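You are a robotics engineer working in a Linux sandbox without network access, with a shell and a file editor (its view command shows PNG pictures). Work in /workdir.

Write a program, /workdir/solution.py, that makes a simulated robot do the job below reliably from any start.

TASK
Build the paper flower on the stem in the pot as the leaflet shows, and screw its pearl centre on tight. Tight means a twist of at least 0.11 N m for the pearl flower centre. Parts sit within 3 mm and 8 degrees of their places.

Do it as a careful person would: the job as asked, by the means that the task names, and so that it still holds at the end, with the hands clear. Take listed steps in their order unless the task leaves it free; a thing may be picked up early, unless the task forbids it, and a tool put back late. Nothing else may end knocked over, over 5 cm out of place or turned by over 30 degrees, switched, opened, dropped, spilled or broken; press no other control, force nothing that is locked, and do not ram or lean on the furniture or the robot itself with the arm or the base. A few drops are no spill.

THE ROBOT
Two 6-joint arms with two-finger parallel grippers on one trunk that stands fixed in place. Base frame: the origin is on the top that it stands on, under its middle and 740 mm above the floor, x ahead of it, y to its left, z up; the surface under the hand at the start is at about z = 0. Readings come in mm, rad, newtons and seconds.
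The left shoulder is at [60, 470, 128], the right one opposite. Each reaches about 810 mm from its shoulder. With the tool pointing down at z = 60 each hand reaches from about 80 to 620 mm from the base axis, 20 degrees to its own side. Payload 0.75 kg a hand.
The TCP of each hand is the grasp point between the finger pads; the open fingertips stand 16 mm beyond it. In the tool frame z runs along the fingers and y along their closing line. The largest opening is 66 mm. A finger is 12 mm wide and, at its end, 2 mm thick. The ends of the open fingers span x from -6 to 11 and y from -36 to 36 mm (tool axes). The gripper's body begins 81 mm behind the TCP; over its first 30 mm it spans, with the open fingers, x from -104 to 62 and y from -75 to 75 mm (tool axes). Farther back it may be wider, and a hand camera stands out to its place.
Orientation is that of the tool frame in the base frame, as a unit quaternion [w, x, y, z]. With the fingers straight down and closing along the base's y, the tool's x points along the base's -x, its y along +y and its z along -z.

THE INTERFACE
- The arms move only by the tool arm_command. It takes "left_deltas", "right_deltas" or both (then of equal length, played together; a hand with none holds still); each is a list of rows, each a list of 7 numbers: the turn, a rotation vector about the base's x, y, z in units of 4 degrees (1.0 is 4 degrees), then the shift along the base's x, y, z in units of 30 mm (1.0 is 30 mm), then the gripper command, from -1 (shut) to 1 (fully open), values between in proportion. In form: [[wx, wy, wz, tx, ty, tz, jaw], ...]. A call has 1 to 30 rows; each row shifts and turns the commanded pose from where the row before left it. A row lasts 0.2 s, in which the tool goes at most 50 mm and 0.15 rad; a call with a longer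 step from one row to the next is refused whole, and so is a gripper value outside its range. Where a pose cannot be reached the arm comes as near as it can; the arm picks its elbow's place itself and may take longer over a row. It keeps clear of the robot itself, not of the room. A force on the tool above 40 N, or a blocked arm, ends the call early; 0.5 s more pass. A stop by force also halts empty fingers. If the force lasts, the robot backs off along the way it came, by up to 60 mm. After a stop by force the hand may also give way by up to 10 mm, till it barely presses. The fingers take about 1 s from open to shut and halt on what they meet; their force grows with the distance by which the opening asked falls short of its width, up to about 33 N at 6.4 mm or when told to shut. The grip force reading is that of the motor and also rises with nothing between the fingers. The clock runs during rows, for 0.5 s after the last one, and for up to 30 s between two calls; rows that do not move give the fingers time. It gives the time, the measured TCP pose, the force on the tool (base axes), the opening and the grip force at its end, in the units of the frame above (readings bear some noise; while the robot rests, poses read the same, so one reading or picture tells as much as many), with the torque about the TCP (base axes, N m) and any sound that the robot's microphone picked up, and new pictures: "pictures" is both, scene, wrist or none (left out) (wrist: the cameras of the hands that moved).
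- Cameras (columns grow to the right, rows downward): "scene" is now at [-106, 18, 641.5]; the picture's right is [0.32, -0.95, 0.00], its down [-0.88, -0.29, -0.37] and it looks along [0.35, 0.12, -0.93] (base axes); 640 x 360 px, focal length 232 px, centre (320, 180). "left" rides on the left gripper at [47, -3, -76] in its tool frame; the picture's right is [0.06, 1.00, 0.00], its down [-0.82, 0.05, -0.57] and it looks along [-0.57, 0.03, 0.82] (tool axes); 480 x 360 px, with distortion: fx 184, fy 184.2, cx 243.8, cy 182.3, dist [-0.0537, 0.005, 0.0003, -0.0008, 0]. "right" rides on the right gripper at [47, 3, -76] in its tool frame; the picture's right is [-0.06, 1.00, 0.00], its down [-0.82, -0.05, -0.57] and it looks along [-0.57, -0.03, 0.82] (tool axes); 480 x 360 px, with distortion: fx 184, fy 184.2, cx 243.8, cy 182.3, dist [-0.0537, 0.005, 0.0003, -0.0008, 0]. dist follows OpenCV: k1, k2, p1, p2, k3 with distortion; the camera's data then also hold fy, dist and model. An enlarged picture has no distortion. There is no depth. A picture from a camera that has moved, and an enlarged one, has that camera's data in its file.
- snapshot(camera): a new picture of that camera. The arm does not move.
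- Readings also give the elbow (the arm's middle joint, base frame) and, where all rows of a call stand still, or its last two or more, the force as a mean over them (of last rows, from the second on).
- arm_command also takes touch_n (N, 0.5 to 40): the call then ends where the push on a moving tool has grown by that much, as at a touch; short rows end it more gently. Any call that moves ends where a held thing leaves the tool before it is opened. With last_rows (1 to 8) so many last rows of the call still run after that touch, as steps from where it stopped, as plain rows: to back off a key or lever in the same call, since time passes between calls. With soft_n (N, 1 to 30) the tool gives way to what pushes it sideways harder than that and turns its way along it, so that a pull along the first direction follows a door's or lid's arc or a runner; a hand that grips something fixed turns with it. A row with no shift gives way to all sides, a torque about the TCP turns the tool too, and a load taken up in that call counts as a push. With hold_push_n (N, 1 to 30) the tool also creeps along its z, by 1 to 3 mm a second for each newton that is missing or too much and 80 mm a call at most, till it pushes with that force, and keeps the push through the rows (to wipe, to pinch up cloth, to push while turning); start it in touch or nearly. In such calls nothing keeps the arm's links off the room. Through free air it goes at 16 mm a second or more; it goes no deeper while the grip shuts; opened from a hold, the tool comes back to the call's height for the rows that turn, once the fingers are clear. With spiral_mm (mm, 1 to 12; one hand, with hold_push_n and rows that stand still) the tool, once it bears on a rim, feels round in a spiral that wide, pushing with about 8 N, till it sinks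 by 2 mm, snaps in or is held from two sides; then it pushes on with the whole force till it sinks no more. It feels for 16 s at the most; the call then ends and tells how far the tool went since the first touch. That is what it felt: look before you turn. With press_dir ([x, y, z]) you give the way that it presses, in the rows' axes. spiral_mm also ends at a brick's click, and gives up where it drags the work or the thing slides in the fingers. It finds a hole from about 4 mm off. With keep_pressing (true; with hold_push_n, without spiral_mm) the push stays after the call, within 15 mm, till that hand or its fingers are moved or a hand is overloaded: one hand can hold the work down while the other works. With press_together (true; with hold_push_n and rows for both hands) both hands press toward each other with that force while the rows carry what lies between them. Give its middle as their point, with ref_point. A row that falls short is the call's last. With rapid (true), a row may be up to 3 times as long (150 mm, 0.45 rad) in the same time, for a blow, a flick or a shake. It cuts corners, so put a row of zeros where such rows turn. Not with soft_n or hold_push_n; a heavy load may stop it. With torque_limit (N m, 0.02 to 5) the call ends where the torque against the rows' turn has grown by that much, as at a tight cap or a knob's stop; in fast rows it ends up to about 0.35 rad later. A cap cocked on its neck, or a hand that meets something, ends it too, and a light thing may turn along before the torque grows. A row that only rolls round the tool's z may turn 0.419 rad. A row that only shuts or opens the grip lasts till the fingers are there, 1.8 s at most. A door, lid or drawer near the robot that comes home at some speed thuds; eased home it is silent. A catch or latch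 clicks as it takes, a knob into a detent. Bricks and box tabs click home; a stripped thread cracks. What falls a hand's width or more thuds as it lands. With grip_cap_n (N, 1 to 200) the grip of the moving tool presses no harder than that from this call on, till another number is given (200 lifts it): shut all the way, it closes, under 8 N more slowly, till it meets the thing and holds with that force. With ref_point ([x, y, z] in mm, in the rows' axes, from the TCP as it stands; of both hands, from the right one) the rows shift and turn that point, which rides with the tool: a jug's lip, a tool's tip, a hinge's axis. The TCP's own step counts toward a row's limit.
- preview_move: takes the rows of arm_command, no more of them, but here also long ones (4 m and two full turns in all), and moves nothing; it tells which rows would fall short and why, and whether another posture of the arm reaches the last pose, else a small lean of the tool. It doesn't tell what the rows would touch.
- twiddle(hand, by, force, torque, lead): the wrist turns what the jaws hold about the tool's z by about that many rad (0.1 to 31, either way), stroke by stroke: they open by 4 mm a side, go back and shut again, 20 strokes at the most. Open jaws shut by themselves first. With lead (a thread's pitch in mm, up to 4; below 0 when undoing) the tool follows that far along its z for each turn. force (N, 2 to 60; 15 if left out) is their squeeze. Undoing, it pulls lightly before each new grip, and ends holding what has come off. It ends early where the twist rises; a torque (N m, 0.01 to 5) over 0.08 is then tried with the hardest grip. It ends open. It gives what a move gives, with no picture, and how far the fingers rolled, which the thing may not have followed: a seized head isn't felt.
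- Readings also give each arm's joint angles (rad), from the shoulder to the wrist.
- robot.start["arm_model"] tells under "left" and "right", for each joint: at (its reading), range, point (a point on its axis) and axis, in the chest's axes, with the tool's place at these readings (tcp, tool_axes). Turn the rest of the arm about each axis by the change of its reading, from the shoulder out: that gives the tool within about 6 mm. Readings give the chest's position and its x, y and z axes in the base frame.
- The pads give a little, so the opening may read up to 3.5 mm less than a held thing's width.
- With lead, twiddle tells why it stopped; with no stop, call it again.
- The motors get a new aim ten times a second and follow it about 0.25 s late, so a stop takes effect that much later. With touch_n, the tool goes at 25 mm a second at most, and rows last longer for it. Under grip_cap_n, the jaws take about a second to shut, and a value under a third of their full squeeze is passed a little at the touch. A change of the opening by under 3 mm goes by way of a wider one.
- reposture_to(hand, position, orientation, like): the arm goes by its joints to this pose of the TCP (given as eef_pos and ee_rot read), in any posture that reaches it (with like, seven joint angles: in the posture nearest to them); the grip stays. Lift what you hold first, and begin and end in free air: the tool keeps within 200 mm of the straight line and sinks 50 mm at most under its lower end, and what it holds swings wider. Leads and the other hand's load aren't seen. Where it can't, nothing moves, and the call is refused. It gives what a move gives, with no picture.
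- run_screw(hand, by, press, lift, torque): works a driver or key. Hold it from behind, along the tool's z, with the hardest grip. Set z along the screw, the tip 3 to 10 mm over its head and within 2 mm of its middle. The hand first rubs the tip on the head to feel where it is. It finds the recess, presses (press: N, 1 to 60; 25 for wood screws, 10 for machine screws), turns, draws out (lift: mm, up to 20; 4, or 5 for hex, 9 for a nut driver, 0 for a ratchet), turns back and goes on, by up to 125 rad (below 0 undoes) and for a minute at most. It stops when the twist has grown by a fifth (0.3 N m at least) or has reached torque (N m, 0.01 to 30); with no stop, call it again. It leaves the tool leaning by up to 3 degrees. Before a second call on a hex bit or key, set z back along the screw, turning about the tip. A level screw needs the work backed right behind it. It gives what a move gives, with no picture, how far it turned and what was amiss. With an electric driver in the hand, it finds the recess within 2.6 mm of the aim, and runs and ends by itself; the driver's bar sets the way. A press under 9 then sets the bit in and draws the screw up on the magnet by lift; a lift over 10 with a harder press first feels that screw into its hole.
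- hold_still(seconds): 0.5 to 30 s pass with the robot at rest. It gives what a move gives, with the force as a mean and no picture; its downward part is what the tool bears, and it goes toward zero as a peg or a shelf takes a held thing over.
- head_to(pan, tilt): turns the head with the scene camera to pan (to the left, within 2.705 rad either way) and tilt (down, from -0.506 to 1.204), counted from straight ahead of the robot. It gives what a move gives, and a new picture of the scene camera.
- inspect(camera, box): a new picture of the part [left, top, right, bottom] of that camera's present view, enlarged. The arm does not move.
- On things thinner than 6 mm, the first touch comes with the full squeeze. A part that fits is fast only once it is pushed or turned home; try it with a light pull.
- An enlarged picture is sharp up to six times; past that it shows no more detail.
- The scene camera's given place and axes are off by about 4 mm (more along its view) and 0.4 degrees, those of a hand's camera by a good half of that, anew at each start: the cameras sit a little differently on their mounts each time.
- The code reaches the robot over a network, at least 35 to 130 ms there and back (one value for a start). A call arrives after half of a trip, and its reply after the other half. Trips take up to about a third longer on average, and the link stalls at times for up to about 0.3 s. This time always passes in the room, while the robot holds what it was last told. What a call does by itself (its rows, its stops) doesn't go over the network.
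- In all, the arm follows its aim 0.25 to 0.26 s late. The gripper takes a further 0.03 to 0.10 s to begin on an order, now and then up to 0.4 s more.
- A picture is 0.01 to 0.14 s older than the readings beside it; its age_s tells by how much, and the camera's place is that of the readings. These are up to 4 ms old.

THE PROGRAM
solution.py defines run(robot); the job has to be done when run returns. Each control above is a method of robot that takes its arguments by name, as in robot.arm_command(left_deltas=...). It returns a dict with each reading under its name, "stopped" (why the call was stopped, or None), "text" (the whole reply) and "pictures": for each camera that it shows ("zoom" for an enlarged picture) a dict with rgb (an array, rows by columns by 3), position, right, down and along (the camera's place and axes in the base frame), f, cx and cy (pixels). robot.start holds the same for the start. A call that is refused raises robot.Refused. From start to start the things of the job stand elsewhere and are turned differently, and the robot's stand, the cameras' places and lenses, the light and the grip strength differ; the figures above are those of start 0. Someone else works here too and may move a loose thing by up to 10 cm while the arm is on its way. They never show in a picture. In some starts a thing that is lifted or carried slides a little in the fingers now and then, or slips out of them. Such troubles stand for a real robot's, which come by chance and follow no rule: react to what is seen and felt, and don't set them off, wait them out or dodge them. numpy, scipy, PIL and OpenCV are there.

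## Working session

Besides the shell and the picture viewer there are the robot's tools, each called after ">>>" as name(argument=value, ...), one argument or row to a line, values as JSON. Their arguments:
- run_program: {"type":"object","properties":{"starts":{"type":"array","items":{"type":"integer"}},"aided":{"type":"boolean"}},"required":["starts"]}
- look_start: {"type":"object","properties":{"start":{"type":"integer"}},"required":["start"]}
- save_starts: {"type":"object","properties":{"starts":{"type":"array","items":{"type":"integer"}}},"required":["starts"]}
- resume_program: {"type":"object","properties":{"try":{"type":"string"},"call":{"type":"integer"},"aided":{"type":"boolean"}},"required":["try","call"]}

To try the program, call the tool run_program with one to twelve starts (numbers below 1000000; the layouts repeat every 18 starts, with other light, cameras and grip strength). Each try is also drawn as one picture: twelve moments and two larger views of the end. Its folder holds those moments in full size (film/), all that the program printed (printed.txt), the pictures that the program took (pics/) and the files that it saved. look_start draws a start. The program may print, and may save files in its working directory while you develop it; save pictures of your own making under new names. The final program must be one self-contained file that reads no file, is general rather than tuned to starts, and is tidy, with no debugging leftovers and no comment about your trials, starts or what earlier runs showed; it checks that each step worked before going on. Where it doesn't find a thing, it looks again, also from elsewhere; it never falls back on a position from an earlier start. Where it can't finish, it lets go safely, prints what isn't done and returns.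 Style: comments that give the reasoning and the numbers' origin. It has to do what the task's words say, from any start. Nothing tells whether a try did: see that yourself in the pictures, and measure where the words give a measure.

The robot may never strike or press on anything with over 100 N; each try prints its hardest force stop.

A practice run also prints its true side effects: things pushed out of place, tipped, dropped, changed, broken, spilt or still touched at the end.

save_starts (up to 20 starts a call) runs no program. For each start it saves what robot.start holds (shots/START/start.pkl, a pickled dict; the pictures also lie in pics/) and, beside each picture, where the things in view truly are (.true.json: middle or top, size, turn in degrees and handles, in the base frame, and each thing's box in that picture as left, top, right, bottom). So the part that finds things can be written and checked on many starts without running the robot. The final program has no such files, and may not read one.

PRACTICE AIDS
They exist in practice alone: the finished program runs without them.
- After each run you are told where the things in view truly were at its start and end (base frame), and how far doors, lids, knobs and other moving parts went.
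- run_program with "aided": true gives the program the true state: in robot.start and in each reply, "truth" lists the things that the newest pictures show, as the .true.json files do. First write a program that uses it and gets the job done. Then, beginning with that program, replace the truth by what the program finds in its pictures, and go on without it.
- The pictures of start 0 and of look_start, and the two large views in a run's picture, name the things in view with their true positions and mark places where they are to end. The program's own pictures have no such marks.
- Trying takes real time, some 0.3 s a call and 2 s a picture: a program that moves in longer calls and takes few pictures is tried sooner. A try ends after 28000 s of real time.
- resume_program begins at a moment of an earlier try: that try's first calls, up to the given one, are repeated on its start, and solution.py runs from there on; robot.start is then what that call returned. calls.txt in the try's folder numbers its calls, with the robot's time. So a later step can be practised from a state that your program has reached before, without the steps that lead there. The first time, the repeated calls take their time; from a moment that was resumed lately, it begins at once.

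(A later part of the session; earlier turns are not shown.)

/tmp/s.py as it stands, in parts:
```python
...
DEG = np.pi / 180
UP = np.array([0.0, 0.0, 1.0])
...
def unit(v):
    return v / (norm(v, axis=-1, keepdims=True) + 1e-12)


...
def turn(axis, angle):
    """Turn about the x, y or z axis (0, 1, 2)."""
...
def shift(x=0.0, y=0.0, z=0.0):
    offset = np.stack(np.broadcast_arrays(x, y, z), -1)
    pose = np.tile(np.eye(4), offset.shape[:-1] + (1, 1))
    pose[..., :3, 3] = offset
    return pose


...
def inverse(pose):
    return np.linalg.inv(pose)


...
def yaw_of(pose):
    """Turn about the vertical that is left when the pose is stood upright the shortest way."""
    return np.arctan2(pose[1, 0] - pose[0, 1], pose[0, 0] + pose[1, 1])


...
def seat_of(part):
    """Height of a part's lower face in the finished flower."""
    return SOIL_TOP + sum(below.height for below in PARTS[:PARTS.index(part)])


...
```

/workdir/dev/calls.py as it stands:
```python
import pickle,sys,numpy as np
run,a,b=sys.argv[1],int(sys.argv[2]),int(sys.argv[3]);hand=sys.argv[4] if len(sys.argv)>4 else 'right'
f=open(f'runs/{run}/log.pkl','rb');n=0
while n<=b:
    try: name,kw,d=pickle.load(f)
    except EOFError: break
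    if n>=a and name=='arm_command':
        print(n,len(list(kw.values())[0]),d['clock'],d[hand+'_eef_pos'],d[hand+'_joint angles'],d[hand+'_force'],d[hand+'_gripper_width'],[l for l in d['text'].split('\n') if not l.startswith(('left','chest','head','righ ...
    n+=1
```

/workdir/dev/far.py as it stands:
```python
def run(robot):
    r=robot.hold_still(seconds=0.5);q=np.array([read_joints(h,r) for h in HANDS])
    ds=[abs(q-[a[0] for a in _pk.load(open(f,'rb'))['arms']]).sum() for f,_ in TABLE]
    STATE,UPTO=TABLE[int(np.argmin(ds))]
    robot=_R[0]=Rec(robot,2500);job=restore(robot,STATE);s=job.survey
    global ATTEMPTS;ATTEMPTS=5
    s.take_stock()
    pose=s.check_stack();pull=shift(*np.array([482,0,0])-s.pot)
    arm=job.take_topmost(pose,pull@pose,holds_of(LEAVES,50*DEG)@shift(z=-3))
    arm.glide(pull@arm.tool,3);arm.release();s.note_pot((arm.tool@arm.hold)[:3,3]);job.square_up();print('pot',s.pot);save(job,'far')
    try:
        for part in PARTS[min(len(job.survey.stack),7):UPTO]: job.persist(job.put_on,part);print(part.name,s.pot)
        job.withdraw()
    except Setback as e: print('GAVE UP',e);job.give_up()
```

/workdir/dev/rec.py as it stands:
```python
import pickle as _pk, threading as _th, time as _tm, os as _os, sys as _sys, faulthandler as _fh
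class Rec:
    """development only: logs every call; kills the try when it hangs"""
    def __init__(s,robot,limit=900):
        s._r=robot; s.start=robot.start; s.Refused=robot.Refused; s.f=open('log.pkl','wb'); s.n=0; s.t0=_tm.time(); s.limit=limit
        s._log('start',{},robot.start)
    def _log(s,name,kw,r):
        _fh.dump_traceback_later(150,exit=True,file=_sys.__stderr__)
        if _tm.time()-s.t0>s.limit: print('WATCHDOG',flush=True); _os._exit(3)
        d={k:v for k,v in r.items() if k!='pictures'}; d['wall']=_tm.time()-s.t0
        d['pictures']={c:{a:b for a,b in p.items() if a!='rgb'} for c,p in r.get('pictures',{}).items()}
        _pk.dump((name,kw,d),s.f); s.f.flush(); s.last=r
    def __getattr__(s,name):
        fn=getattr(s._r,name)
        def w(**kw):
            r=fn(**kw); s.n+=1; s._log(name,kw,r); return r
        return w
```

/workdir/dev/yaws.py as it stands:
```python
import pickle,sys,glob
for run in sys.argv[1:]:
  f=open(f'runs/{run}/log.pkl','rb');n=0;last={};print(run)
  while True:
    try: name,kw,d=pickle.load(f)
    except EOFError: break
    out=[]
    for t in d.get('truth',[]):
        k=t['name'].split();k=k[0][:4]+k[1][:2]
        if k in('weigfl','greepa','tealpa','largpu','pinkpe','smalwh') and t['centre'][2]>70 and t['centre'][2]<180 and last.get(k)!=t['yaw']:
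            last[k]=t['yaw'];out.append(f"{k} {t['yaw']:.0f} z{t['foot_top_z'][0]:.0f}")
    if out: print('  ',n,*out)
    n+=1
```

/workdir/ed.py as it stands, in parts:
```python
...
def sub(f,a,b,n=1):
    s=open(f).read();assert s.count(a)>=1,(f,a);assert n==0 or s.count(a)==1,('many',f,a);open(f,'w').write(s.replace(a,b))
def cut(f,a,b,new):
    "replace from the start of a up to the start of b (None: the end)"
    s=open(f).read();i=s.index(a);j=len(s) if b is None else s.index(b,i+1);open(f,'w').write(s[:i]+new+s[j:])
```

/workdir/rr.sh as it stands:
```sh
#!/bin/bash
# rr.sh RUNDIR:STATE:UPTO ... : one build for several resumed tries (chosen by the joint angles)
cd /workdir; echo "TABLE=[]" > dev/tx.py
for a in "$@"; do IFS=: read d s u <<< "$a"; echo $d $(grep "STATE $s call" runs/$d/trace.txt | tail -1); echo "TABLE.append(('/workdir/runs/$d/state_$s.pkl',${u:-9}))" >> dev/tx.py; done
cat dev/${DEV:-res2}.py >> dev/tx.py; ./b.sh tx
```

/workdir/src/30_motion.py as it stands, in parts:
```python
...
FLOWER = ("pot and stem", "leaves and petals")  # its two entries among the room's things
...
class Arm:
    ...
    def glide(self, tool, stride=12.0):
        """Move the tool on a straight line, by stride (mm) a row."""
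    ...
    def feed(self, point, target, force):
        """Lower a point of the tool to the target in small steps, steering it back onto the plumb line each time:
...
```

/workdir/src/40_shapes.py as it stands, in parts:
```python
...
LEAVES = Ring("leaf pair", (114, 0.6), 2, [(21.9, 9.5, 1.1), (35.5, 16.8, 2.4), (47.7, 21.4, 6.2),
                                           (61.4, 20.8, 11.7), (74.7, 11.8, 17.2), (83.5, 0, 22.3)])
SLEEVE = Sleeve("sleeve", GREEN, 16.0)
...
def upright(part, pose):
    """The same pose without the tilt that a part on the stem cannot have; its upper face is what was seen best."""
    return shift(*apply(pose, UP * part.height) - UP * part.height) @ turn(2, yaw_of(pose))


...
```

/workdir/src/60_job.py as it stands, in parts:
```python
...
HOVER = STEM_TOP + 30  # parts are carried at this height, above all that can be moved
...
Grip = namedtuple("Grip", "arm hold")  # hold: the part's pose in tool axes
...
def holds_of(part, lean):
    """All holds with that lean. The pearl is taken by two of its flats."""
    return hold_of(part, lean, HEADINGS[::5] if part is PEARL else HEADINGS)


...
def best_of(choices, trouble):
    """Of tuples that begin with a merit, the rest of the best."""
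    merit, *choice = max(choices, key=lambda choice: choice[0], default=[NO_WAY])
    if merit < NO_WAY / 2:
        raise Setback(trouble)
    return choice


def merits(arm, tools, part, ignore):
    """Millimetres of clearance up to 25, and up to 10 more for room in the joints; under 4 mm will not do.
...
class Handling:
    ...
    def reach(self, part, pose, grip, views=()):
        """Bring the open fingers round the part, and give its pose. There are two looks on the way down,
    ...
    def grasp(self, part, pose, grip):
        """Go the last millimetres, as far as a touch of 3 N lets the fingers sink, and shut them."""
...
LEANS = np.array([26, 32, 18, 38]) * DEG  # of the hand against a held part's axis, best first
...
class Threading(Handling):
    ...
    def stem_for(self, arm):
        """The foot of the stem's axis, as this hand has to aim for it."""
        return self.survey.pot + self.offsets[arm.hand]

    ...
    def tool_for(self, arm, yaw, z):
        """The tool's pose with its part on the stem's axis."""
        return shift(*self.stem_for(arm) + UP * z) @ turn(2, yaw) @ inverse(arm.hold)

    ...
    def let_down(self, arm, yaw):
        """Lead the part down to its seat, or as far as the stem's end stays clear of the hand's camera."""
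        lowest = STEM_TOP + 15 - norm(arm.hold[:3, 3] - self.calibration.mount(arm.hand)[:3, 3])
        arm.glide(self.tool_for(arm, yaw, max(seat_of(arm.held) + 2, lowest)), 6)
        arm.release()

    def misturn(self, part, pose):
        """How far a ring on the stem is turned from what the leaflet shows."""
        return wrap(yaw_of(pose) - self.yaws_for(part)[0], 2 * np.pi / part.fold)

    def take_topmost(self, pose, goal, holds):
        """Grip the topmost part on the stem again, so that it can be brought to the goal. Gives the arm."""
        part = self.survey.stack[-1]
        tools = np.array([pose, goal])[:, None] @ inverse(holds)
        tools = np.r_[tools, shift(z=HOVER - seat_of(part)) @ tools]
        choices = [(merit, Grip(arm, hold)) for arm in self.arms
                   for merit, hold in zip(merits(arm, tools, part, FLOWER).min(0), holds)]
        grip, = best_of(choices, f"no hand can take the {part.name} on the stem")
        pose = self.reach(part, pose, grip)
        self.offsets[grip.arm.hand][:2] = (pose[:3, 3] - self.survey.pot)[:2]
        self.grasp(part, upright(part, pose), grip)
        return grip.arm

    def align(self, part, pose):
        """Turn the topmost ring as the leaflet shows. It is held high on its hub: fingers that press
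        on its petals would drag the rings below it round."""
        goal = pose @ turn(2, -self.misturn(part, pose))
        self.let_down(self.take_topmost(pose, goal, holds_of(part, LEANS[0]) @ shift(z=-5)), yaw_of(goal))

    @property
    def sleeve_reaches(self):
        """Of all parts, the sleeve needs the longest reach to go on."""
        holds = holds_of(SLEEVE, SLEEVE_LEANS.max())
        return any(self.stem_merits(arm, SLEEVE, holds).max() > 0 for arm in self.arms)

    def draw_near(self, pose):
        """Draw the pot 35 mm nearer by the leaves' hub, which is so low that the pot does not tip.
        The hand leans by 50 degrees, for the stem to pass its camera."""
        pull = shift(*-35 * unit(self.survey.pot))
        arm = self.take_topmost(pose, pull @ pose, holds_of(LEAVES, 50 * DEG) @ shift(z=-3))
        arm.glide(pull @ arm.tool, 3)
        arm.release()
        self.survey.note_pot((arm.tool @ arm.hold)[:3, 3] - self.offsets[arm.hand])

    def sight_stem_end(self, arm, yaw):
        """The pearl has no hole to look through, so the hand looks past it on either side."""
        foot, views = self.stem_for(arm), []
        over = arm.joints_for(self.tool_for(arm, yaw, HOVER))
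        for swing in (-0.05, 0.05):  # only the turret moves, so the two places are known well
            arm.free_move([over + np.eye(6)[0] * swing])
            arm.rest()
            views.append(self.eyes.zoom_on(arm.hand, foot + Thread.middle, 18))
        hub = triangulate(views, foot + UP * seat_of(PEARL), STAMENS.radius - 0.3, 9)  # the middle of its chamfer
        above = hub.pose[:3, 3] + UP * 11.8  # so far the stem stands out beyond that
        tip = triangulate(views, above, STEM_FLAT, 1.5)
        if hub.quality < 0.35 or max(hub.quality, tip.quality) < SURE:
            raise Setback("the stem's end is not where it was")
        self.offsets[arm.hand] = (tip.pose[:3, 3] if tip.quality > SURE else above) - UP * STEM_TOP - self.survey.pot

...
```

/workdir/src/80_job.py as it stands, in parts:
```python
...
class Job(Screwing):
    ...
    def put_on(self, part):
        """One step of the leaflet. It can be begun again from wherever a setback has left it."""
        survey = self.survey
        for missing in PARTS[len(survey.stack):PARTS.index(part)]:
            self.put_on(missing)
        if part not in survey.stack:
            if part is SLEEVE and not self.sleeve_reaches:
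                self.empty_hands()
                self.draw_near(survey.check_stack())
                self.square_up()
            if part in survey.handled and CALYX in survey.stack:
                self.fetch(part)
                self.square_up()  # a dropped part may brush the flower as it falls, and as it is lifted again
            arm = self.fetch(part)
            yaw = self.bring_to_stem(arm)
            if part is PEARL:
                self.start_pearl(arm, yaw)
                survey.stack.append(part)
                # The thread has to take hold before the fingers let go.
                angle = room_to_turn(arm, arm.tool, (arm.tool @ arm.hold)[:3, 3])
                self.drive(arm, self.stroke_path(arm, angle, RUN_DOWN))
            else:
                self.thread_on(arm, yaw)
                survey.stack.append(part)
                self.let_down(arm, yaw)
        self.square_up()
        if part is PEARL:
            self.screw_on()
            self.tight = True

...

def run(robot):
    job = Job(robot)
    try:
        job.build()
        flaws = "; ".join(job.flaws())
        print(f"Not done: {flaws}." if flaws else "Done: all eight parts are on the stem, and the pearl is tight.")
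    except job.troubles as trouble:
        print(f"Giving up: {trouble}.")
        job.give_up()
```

```bash
cd /workdir && ./py dev/calls.py 054_start56 99 132 left | cut -c1-200; ./py dev/yaws.py 054_start56 | tail -12
```

```text
99 30 311.2 [365.1, -50.1, 287.4] [1.049, 0.716, 0.0, 0.349, -0.026, 1.56, -1.29] [8.2, -13.4, 5.3] 22.8 []
100 13 314.4 [459.9, 18.4, 226.2] [0.885, 0.677, 0.0, 0.613, -0.119, 1.438, -2.824] [14.9, -18.7, 8.0] 22.8 []
101 2 315.4 [460.0, 19.0, 230.2] [0.885, 0.677, 0.0, 0.6, -0.12, 1.445, -2.826] [-4.4, 5.0, -6.0] 22.8 []
104 3 316.9 [456.8, 19.0, 232.5] [0.89, 0.639, 0.0, 0.667, -0.124, 1.4, -2.813] [15.0, -17.4, 7.9] 22.8 []
105 2 317.9 [456.9, 19.1, 230.3] [0.89, 0.637, 0.0, 0.675, -0.126, 1.393, -2.813] [12.6, -15.4, 7.0] 22.8 []
106 2 318.9 [456.8, 19.1, 230.5] [0.89, 0.637, 0.0, 0.675, -0.126, 1.393, -2.813] [2.8, -4.2, 0.0] 22.8 []
108 2 320.2 [457.0, 18.9, 231.1] [0.89, 0.637, 0.0, 0.675, -0.126, 1.393, -2.813] [3.1, -3.0, 0.5] 22.8 []
110 2 321.4 [457.8, 17.9, 229.7] [0.89, 0.637, 0.0, 0.682, -0.126, 1.381, -2.813] [11.4, -13.0, 5.3] 22.8 []
111 2 322.4 [457.1, 18.5, 231.8] [0.89, 0.635, 0.0, 0.675, -0.126, 1.391, -2.813] [-0.7, 1.8, -3.8] 22.8 []
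112 2 323.4 [456.3, 17.7, 231.9] [0.89, 0.635, 0.0, 0.675, -0.122, 1.389, -2.813] [3.3, -5.0, 0.1] 22.8 []
113 2 324.4 [455.3, 18.2, 232.7] [0.89, 0.635, 0.0, 0.672, -0.119, 1.396, -2.813] [-3.8, 4.0, -2.4] 22.8 []
114 2 325.4 [455.5, 17.9, 232.8] [0.89, 0.635, 0.0, 0.672, -0.119, 1.395, -2.813] [-6.2, 6.8, -2.6] 22.8 []
115 2 326.3 [456.5, 18.0, 231.6] [0.89, 0.639, 0.0, 0.67, -0.122, 1.395, -2.813] [-9.7, 13.2, -6.5] 22.8 []
116 2 327.3 [457.0, 17.5, 231.3] [0.89, 0.639, 0.0, 0.672, -0.122, 1.389, -2.813] [3.7, -3.4, 4.9] 22.8 []
117 2 328.3 [457.3, 18.3, 229.8] [0.89, 0.639, 0.0, 0.674, -0.126, 1.391, -2.813] [0.0, 0.9, 1.4] 22.8 []
118 2 329.3 [456.5, 17.9, 229.5] [0.89, 0.641, 0.0, 0.675, -0.122, 1.391, -2.813] [1.7, -1.4, 3.3] 22.8 []
119 2 330.3 [455.8, 18.8, 224.0] [0.89, 0.649, 0.0, 0.672, -0.122, 1.405, -2.813] [-11.6, 14.9, -7.7] 22.8 []
120 2 331.2 [457.1, 17.4, 222.4] [0.89, 0.653, 0.0, 0.672, -0.122, 1.396, -2.813] [0.2, -1.7, 2.6] 22.8 []
121 2 332.2 [457.0, 18.7, 221.1] [0.89, 0.654, 0.0, 0.672, -0.126, 1.401, -2.813] [-7.5, 10.7, -4.1] 22.8 []
122 2 333.2 [457.0, 18.6, 219.9] [0.89, 0.656, 0.0, 0.672, -0.126, 1.403, -2.813] [-5.6, 6.9, -2.8] 22.8 []
123 2 334.2 [457.1, 17.3, 219.4] [0.89, 0.656, 0.0, 0.675, -0.124, 1.396, -2.813] [-1.8, 2.9, 1.5] 22.8 []
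124 2 335.2 [456.3, 16.8, 216.9] [0.89, 0.66, 0.0, 0.675, -0.119, 1.398, -2.813] [-4.3, 5.2, -1.6] 22.8 []
125 2 336.1 [455.8, 17.5, 214.3] [0.89, 0.665, 0.0, 0.672, -0.117, 1.408, -2.813] [-11.8, 13.4, -6.5] 22.8 []
126 2 337.1 [457.1, 17.3, 213.9] [0.89, 0.667, 0.0, 0.672, -0.122, 1.403, -2.813] [-0.3, -0.5, 2.3] 22.8 []
127 2 338.3 [456.7, 18.4, 208.4] [0.89, 0.672, 0.0, 0.675, -0.124, 1.408, -2.813] [-12.0, 14.5, -7.1] 22.8 []
128 2 339.4 [457.6, 17.1, 205.8] [0.89, 0.677, 0.0, 0.675, -0.122, 1.403, -2.813] [4.6, -5.4, 7.3] 22.8 []
129 11 342.2 [456.6, 19.6, 157.1] [0.883, 0.569, 0.0, 1.047, -0.115, 1.068, -2.772] [11.7, -13.3, 3.5] 22.8 []
130 2 343.1 [456.5, 19.7, 155.9] [0.883, 0.569, 0.0, 1.051, -0.115, 1.065, -2.772] [-0.8, 2.8, -5.5] 22.8 []
131 2 344.3 [456.4, 19.8, 156.0] [0.883, 0.569, 0.0, 1.051, -0.115, 1.066, -2.772] [7.8, -9.4, 2.2] 35.9 []
132 10 347.0 [456.1, 19.4, 272.8] [0.883, 0.623, 0.0, 0.572, -0.101, 1.436, -2.822] [14.2, -16.4, 9.6] 35.9 []
054_start56
   0 weigfl 118 z0 greepa -131 z70
   29 weigfl 125 z-4 greepa -123 z71
   30 greepa -122 z68
   31 greepa -120 z70
   129 tealpa -97 z137
   131 tealpa -110 z127
```

```bash
cd /workdir && cat > e_.py <<'EOF'
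from ed import *
f='src/60_job.py'
cut(f,'    def take_topmost(','    @property\n    def sleeve_reaches','''    def take_topmost(self, pose, goal, leans):
        """Grip the topmost ring on the stem again, so that it can be brought to the goal. Gives the arm.
        It is held high on its hub: fingers that press on its petals would drag the rings below it round."""
        part, choices = self.survey.stack[-1], []
        poses = np.array([pose, goal, shift(z=HOVER - seat_of(part)) @ pose])[:, None]
        for arm, lean in itertools.product(self.arms, leans):
            holds = holds_of(part, lean) @ shift(z=-5)
            merit = merits(arm, poses @ inverse(holds), part, FLOWER).min(0)
            choices.append((merit.max() - 50 * abs(lean - leans[0]), Grip(arm, holds[merit.argmax()])))
        grip, = best_of(choices, f"no hand can take the {part.name} on the stem")
        pose = self.reach(part, pose, grip)
        self.offsets[grip.arm.hand][:2] = (pose[:3, 3] - self.survey.pot)[:2]
        self.grasp(part, upright(part, pose), grip)
        return grip.arm

    def align(self, part, pose):
        """Turn the topmost ring as the leaflet shows."""
        goal = pose @ turn(2, -self.misturn(part, pose))
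        self.let_down(self.take_topmost(pose, goal, LEANS), yaw_of(goal))

''')
sub(f,'holds_of(LEAVES, 50 * DEG) @ shift(z=-3))','[50 * DEG])')
sub(f,'''        arm.glide(self.tool_for(arm, yaw, max(seat_of(arm.held) + 2, lowest)), 6)
''','''        height = max(seat_of(arm.held) + 2, lowest)
        arm.glide(self.tool_for(arm, yaw, height), 6)
        arm.feed(arm.hold[:3, 3], self.stem_for(arm) + UP * (height + 2), 3)  # a ring that falls far would spin
''')
sub(f,'''"""Draw the pot 35 mm nearer by the leaves' hub, which is so low that the pot does not tip.
        The hand leans by 50 degrees, for the stem to pass its camera."""
        pull = shift(*-35 * unit(self.survey.pot))''','''"""Draw the pot a little nearer by the leaves' hub, which is so low that the pot does not tip.
        The hand leans by 50 degrees, for the stem to pass its camera."""
        pull = shift(*-45 * unit(self.survey.pot))  # the soft arm falls short of that by a centimetre or two''')
sub('dev/far.py','[482,0,0]','[505,0,0]')
EOF
./py e_.py; DEV=far ./rr.sh 049_start56:1:9
```

```text
049_start56 [115 0s] STATE 1 call 115
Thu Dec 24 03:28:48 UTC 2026
```

>>> resume_program(
  try="049_start56",
  call=115,
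  aided=true,
)

```text
start 56: the program crashed; ended at 178 s after 18 calls; force stops 0; side effects: none; picture: runs/055_start56/film.png
truly, at the start (base frame, mm): weighted flower pot middle [399.0, 8.0, 99.0], turned 118.0 degrees; green paper leaf pair middle [454.0, -236.0, 18.0], turned 77.0 degrees; green stem sleeve middle [227.0, 21.0, 23.0], turned -33.0 degrees; teal paper calyx middle [105.0, -141.0, 6.0], turned 180.0 degrees; large purple petal ring middle [471.0, 305.0, 21.0], turned -97.0 degrees; pink petal ring middle [271.0, 341.0, 18.0], turned -93.0 degrees; small white petal ring middle [280.0, -340.0, 13.0], turned -137.0 degrees; yellow stamen ring middle [347.0, 208.0, 12.0], turned -1.0 degrees; pearl flower centre middle [169.0, 5.0, 12.0], turned -75.0 degrees; leaf board middle [343.0, -235.0, 3.0], turned -90.0 degrees; petal board middle [348.0, 264.0, 3.0], turned -89.0 degrees; flower leaflet middle [623.0, -73.0, 133.0], turned -92.0 degrees
truly, at the end (base frame, mm): weighted flower pot middle [399.0, 8.0, 99.0], turned 118.0 degrees; green paper leaf pair middle [398.0, 8.0, 82.0], turned -131.0 degrees; green stem sleeve middle [227.0, 21.0, 23.0], turned -33.0 degrees; teal paper calyx middle [105.0, -141.0, 6.0], turned 180.0 degrees; large purple petal ring middle [471.0, 305.0, 21.0], turned -97.0 degrees; pink petal ring middle [271.0, 341.0, 18.0], turned -93.0 degrees; small white petal ring middle [280.0, -340.0, 13.0], turned -137.0 degrees; yellow stamen ring middle [347.0, 208.0, 12.0], turned -1.0 degrees; pearl flower centre middle [169.0, 5.0, 12.0], turned -75.0 degrees; orange t-shirt middle [297.0, 537.0, 40.0], its own corners (two of the hem, then the upper outer ends) [[378.0,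 557.0, 11.0], [298.0, 570.0, 6.0], [224.0, 604.0, 6.0], [329.0, 459.0, 11.0]], the middle of its top edge [217.0, 499.0, 16.0], 19% lying open; t-shirt tray middle [383.0, 543.0, 23.0], turned -90.0 degrees; blue t-shirt middle [467.0, 549.0, 34.0], its own corners (two of the hem, then the upper outer ends) [[514.0, 572.0, 6.0], [501.0, 512.0, 5.0], [479.0, 470.0, 5.0], [436.0, 579.0, 5.0]], the middle of its top edge [480.0, 493.0, 33.0], 19% lying open; petal board middle [348.0, 264.0, 3.0], turned -89.0 degrees; leaf board middle [343.0, -235.0, 3.0], turned -90.0 degrees
Traceback (most recent call last):
  File "solution.py", line 2399, in run
    arm=job.take_topmost(pose,pull@pose,holds_of(LEAVES,50*DEG)@shift(z=-3))
  File "solution.py", line 1948, in take_topmost
    holds = holds_of(part, lean) @ shift(z=-5)
            ~~~~~~~~^^^^^^^^^^^^
  File "solution.py", line 1650, in holds_of
    return hold_of(part, lean, HEADINGS[::5] if part is PEARL else HEADINGS)
  File "solution.py", line 1644, in hold_of
    pinch = PINCH if lean else FINGERTIPS  # held straight, the part lies on the axis of the last joint
                     ^^^^
ValueError: The truth value of an array with more than one element is ambiguous. Use a.any() or a.all()
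```

```bash
cd /workdir && cat > e_.py <<'EOF'
from ed import *
f='src/60_job.py'
s=open(f).read();i=s.index('    def take_topmost(');j=s.index('    def align(')
import textwrap
sub('dev/far.py','def run(robot):',textwrap.dedent(s[i:j])+'Job.take_topmost=take_topmost\ndef run(robot):')
sub('dev/far.py','holds_of(LEAVES,50*DEG)@shift(z=-3)','[50*DEG]')
sub('dev/far.py','[505,0,0]','[472,-5,0]')
cut(f,'    def take_topmost(','    def sight_stem_end','''    def align(self, part, pose):
        """Take the topmost ring again, and turn it as the leaflet shows. It is held high on its hub:
        fingers that press on its petals would drag the rings below it round."""
        goal, choices = pose @ turn(2, -self.misturn(part, pose)), []
        poses = np.array([pose, goal, shift(z=HOVER - seat_of(part)) @ pose])[:, None]
        for arm, lean in itertools.product(self.arms, LEANS):
            holds = holds_of(part, lean) @ shift(z=-5)
            merit = merits(arm, poses @ inverse(holds), part, FLOWER).min(0)
            choices.append((merit.max() - 50 * abs(lean - LEANS[0]), Grip(arm, holds[merit.argmax()])))
        grip, = best_of(choices, f"no hand can turn the {part.name}")
        pose = self.reach(part, pose, grip)
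        self.offsets[grip.arm.hand][:2] = (pose[:3, 3] - self.survey.pot)[:2]
        self.grasp(part, upright(part, pose), grip)
        self.let_down(grip.arm, yaw_of(goal))

''')
f='src/80_job.py'
cut(f,'            if part is SLEEVE and not self.sleeve_reaches:','            if part in survey.handled','')
EOF
./py e_.py; DEV=far ./rr.sh 049_start56:1:9
```

```text
049_start56 [115 0s] STATE 1 call 115
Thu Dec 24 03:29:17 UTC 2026
```

>>> resume_program(
  try="049_start56",
  call=115,
  aided=true,
)

```text
start 56: the program ran to its end; ended at 1215 s after 878 calls; force stops 0; side effects: none; picture: runs/056_start56/film.png
truly, at the start (base frame, mm): weighted flower pot middle [399.0, 8.0, 99.0], turned 118.0 degrees; green paper leaf pair middle [454.0, -236.0, 18.0], turned 77.0 degrees; green stem sleeve middle [227.0, 21.0, 23.0], turned -33.0 degrees; teal paper calyx middle [105.0, -141.0, 6.0], turned 180.0 degrees; large purple petal ring middle [471.0, 305.0, 21.0], turned -97.0 degrees; pink petal ring middle [271.0, 341.0, 18.0], turned -93.0 degrees; small white petal ring middle [280.0, -340.0, 13.0], turned -137.0 degrees; yellow stamen ring middle [347.0, 208.0, 12.0], turned -1.0 degrees; pearl flower centre middle [169.0, 5.0, 12.0], turned -75.0 degrees; leaf board middle [343.0, -235.0, 3.0], turned -90.0 degrees; petal board middle [348.0, 264.0, 3.0], turned -89.0 degrees; flower leaflet middle [623.0, -73.0, 133.0], turned -92.0 degrees
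truly, at the end (base frame, mm): weighted flower pot middle [448.0, 8.0, 99.0], turned 106.0 degrees; green paper leaf pair middle [449.0, 8.0, 82.0], turned -140.0 degrees; green stem sleeve middle [448.0, 9.0, 104.0], turned 79.0 degrees; teal paper calyx middle [446.0, 5.0, 133.0], turned -117.0 degrees; large purple petal ring middle [448.0, 9.0, 154.0], turned 10.0 degrees; pink petal ring middle [448.0, 9.0, 162.0], turned 99.0 degrees; small white petal ring middle [447.0, 11.0, 170.0], turned 114.0 degrees; yellow stamen ring middle [449.0, 8.0, 181.0], turned -74.0 degrees; pearl flower centre middle [448.0, 8.0, 199.0], turned 30.0 degrees; orange t-shirt middle [297.0, 537.0, 40.0], its own corners (two of the hem, then the upper outer ends) [[378.0, 557.0, 11.0], [298.0, 570.0, 6.0], [224.0, 604.0, 6.0], [329.0, 459.0, 11.0]], the middle of its top edge [217.0, 499.0, 16.0], 19% lying open; t-shirt tray middle [383.0, 543.0, 23.0], turned -90.0 degrees; blue t-shirt middle [467.0, 549.0, 34.0], its own corners (two of the hem, then the upper outer ends) [[514.0, 572.0, 6.0], [501.0, 512.0, 5.0], [479.0, 470.0, 5.0], [436.0, 579.0, 5.0]], the middle of its top edge [480.0, 493.0, 33.0], 19% lying open; petal board middle [348.0, 264.0, 3.0], turned -89.0 degrees; leaf board middle [343.0, -235.0, 3.0], turned -90.0 degrees
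pot [456.3   5.   -0. ]
sleeve [456.3   5.   -0. ]
calyx [456.3   5.   -0. ]
purple ring [456.    5.1  -0. ]
pink ring [456.1   5.   -0. ]
white ring [456.2   4.9  -0. ]
stamen ring [457.    5.2   0. ]
pearl [452.6   6.    0. ]
```

```bash
cd /workdir && awk 'length>120' src/*.py && wc -l src/*.py && cat b.sh && cat dev/al.py && cat src/00_head.py src/80_job.py
```

```text
    15 src/00_head.py
   151 src/10_geom.py
   317 src/20_calib.py
   403 src/30_motion.py
   335 src/40_shapes.py
    98 src/45_held.py
   290 src/50_survey.py
   358 src/60_job.py
   135 src/70_screw.py
   127 src/80_job.py
  2229 total
#!/bin/bash
cd /workdir; cat dev/rec.py src/*.py dev/trace.py dev/$1.py > solution.py; python -m py_compile solution.py; date
_ld=Job.let_down;_done=set()
def _ld2(s,arm,yaw):
    if arm.held in TURNS and arm.held not in _done: _done.add(arm.held);yaw+=9*DEG*(-1)**len(_done)
    _ld(s,arm,yaw)
Job.let_down=_ld2
def run(robot):
    robot=_R[0]=Rec(robot,3600);_run(robot)
"""Builds the paper flower on the stem in the pot, and screws its pearl centre on tight.

The holes leave half a millimetre round the stem, while the arms' readings are off by millimetres and degrees.
So nothing is done blind:

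1. All three cameras look at the two work boards, which calibrates the arms against the head (Calibration).
2. The head finds the pot and the parts by fitting their outlines. If it fails, the hands search (Survey).
3. In the leaflet's order, each part is taken by its hub, with the hand leaning so that its camera looks down
   the hole. The stem's brass end is sighted through that hole, and the part is fed onto it (Handling, Threading).
4. After each part the head checks its place and its turn, and a ring that is off is turned right (Job).
5. The pearl is run down its thread in strokes, and tightened till its twist is felt, or seen, to be enough (Screwing).

A step that fails its check raises a Setback. Then everything is looked at anew, and the step is tried again.
"""



# ------------------------------------------------------------------------------------------------
# The job
# ------------------------------------------------------------------------------------------------

ALLOWED_TURN = 8 * DEG  # by the task
MISTURN = 4.5 * DEG  # more is corrected; the rest is left for the camera's error and the drag of tightening
ATTEMPTS = 9  # at each step


class Job(Screwing):
    """The leaflet's steps, with their checks and second attempts."""

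    def __init__(self, robot):
        super().__init__(robot)
        self.troubles = (Setback, robot.Refused, np.linalg.LinAlgError)
        self.tight = False

    def square_up(self):
        """See that the topmost part is in its place. A ring that is turned wrongly is turned right."""
        part = self.survey.stack[-1]
        for last_look in (False, False, True):
            self.withdraw()
            pose = self.survey.check_stack()
            if last_look or part not in TURNS or abs(self.misturn(part, pose)) < MISTURN:
                break
            self.empty_hands()
            self.align(part, pose)

    def put_on(self, part):
        """One step of the leaflet. It can be begun again from wherever a setback has left it."""
        survey = self.survey
        for missing in PARTS[len(survey.stack):PARTS.index(part)]:
            self.put_on(missing)
        if part not in survey.stack:
            if part in survey.handled and CALYX in survey.stack:
                self.fetch(part)
                self.square_up()  # a dropped part may brush the flower as it falls, and as it is lifted again
            arm = self.fetch(part)
            yaw = self.bring_to_stem(arm)
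            if part is PEARL:
                self.start_pearl(arm, yaw)
                survey.stack.append(part)
                # The thread has to take hold before the fingers let go.
                angle = room_to_turn(arm, arm.tool, (arm.tool @ arm.hold)[:3, 3])
                self.drive(arm, self.stroke_path(arm, angle, RUN_DOWN))
            else:
                self.thread_on(arm, yaw)
                survey.stack.append(part)
                self.let_down(arm, yaw)
        self.square_up()
        if part is PEARL:
            self.screw_on()
            self.tight = True

    def withdraw(self):
        """Let go of all but a part that is being carried, and clear the head's view."""
        for arm in self.arms:
            if arm.held and (arm.held in self.survey.stack or not arm.grips):
                arm.rest()
                arm.release()
            arm.rise(STEM_TOP + 70)
        self.survey.stand_back()

    def empty_hands(self):
        self.withdraw()
        for arm in self.arms:
            if arm.held:
                self.put_down(arm)
                self.survey.stand_back()

    def persist(self, step, *arguments):
        """After a setback, look at everything anew and try again; every second time with a fresh grip."""
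        for attempt in range(ATTEMPTS):
            try:
                if attempt:
                    self.withdraw()
                    if self.survey.pot is not None:
                        self.survey.take_stock()
                    if attempt % 2 == 0:
                        self.empty_hands()
                return step(*arguments)
            except self.troubles as trouble:
                print(f"Setback: {trouble}.")
                for arm in self.arms:
                    arm.mishaps.append(arm.q)
        raise Setback(f"{ATTEMPTS} attempts have failed")

    def build(self):
        self.persist(self.survey.calibrate)
        self.persist(self.survey.take_stock)
        for part in PARTS:
            if part in (LEAVES, PURPLE):
                self.persist(self.make_room, part)
            self.persist(self.put_on, part)
        self.persist(self.withdraw)

    def flaws(self):
        """A last look at the finished flower: tightening drags the rings round a little. The calyx is hidden by now."""
        self.survey.check_stack()
        for ring in (PURPLE, PINK, WHITE):
            sighting = self.survey.examine("scene", ring, self.survey.pot)
            if sighting and abs(self.misturn(ring, sighting.pose)) > ALLOWED_TURN:
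                yield f"the {ring.name} is turned by {self.misturn(ring, sighting.pose) / DEG:.0f} degrees"

    def give_up(self):
        for part in PARTS[len(self.survey.stack):]:
            print(f"Not done: the {part.name} is not on the stem.")
        if not self.tight:
            print("Not done: the pearl is not screwed tight.")
        for _ in range(3):
            try:
                return self.empty_hands()
            except self.troubles as trouble:
                print(f"The hands are not clear yet: {trouble}.")


def run(robot):
    job = Job(robot)
    try:
        job.build()
        flaws = "; ".join(job.flaws())
        print(f"Not done: {flaws}." if flaws else "Done: all eight parts are on the stem, and the pearl is tight.")
    except job.troubles as trouble:
        print(f"Giving up: {trouble}.")
        job.give_up()
```

```bash
cd /workdir && ./b.sh al
```

```text
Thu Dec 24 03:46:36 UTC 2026
```

>>> run_program(
  starts=[51,52],
  aided=true,
)

```text
start 51: the program ran to its end; ended at 1033 s after 818 calls; force stops 0; side effects: none; picture: runs/057_start51/film.png
truly, at the start (base frame, mm): weighted flower pot middle [372.0, -96.0, 99.0], turned 143.0 degrees; green paper leaf pair middle [440.0, -377.0, 18.0], turned -91.0 degrees; green stem sleeve middle [492.0, -34.0, 23.0], turned -134.0 degrees; teal paper calyx middle [237.0, -422.0, 12.0], turned -144.0 degrees; large purple petal ring middle [447.0, 206.0, 21.0], turned 28.0 degrees; pink petal ring middle [200.0, 84.0, 18.0], turned -117.0 degrees; small white petal ring middle [193.0, -260.0, 12.0], turned -112.0 degrees; yellow stamen ring middle [203.0, 209.0, 12.0], turned -70.0 degrees; pearl flower centre middle [131.0, -63.0, 12.0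], turned -42.0 degrees; petal board middle [335.0, 161.0, 3.0], turned -93.0 degrees; leaf board middle [343.0, -335.0, 3.0], turned -90.0 degrees; flower leaflet middle [625.0, -178.0, 133.0], turned -88.0 degrees
truly, at the end (base frame, mm): weighted flower pot middle [373.0, -96.0, 99.0], turned 143.0 degrees; green paper leaf pair middle [373.0, -96.0, 82.0], turned 85.0 degrees; green stem sleeve middle [373.0, -96.0, 104.0], turned 115.0 degrees; teal paper calyx middle [377.0, -97.0, 133.0], turned -3.0 degrees; large purple petal ring middle [373.0, -95.0, 154.0], turned -65.0 degrees; pink petal ring middle [373.0, -97.0, 162.0], turned -96.0 degrees; small white petal ring middle [371.0, -94.0, 170.0], turned 155.0 degrees; yellow stamen ring middle [373.0, -96.0, 181.0], turned -7.0 degrees; pearl flower centre middle [373.0, -96.0, 199.0], turned 27.0 degrees; orange t-shirt middle [297.0, 437.0, 40.0], its own corners (two of the hem, then the upper outer ends) [[378.0, 457.0, 11.0], [298.0, 470.0, 6.0], [224.0, 504.0, 6.0], [329.0, 359.0, 11.0]], the middle of its top edge [217.0, 399.0, 16.0], 19% lying open; t-shirt tray middle [383.0, 443.0, 23.0], turned -90.0 degrees; leaf board middle [343.0, -335.0, 3.0], turned -90.0 degrees; blue t-shirt middle [467.0, 449.0, 34.0], its own corners (two of the hem, then the upper outer ends) [[514.0, 472.0, 6.0], [501.0, 412.0, 5.0], [479.0, 370.0, 5.0], [436.0, 479.0, 5.0]], the middle of its top edge [480.0, 393.0, 33.0], 19% lying open; petal board middle [335.0, 162.0, 3.0], turned -93.0 degrees
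Done: all eight parts are on the stem, and the pearl is tight.

start 52: the program ran to its end; ended at 1044 s after 801 calls; force stops 0; side effects: none; picture: runs/057_start52/film.png
truly, at the start (base frame, mm): weighted flower pot middle [288.0, 5.0, 99.0], turned -90.0 degrees; green paper leaf pair middle [430.0, -79.0, 12.0], turned -127.0 degrees; green stem sleeve middle [265.0, 102.0, 23.0], turned -156.0 degrees; teal paper calyx middle [324.0, -263.0, 12.0], turned 86.0 degrees; large purple petal ring middle [410.0, 345.0, 21.0], turned 90.0 degrees; pink petal ring middle [126.0, 166.0, 12.0], turned 6.0 degrees; small white petal ring middle [135.0, 8.0, 7.0], turned -55.0 degrees; yellow stamen ring middle [406.0, 58.0, 6.0], turned -132.0 degrees; pearl flower centre middle [247.0, -192.0, 18.0], turned 114.0 degrees; petal board middle [350.0, 280.0, 3.0], turned -90.0 degrees; leaf board middle [341.0, -243.0, 3.0], turned -100.0 degrees; flower leaflet middle [633.0, -32.0, 133.0], turned -89.0 degrees; orange t-shirt middle [297.0, 537.0, 40.0], its own corners (two of the hem, then the upper outer ends) [[378.0, 557.0, 11.0], [298.0, 570.0, 6.0], [224.0, 604.0, 6.0], [329.0, 459.0, 11.0]], the middle of its top edge [217.0, 499.0, 16.0], 19% lying open; blue t-shirt middle [467.0, 549.0, 34.0], its own corners (two of the hem, then the upper outer ends) [[514.0, 572.0, 6.0], [501.0, 512.0, 5.0], [479.0, 470.0, 5.0], [436.0, 579.0, 5.0]], the middle of its top edge [480.0, 493.0, 33.0], 19% lying open; t-shirt tray middle [383.0, 543.0, 23.0], turned -90.0 degrees
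truly, at the end (base frame, mm): weighted flower pot middle [288.0, 4.0, 99.0], turned -91.0 degrees; green paper leaf pair middle [288.0, 4.0, 82.0], turned 111.0 degrees; large purple petal ring middle [289.0, 4.0, 154.0], turned 141.0 degrees; pink petal ring middle [288.0, 4.0, 162.0], turned -69.0 degrees; small white petal ring middle [286.0, 3.0, 170.0], turned -142.0 degrees; yellow stamen ring middle [288.0, 4.0, 181.0], turned -142.0 degrees; pearl flower centre middle [288.0, 4.0, 199.0], turned 27.0 degrees; orange t-shirt middle [297.0, 537.0, 40.0], its own corners (two of the hem, then the upper outer ends) [[378.0, 557.0, 11.0], [298.0, 570.0, 6.0], [224.0, 604.0, 6.0], [329.0, 459.0, 11.0]], the middle of its top edge [217.0, 499.0, 16.0], 19% lying open; t-shirt tray middle [383.0, 543.0, 23.0], turned -90.0 degrees; blue t-shirt middle [467.0, 549.0, 34.0], its own corners (two of the hem, then the upper outer ends) [[514.0, 572.0, 6.0], [501.0, 512.0, 5.0], [479.0, 470.0, 5.0], [436.0, 579.0, 5.0]], the middle of its top edge [480.0, 493.0, 33.0], 19% lying open; petal board middle [350.0, 280.0, 3.0], turned -90.0 degrees; leaf board middle [341.0, -243.0, 3.0], turned -100.0 degrees
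Done: all eight parts are on the stem, and the pearl is tight.
```

```bash
cd /workdir && cat src/*.py > solution.py && python -m py_compile solution.py && rm -rf dev/src_final1 && cp -r src dev/src_final1 && grep -n "open(\|truth\|pickle\|imwrite\|savez\|TODO" solution.py; md5sum solution.py
```

```text
e478e52579b0e5cea25040e65bff8222  solution.py
```

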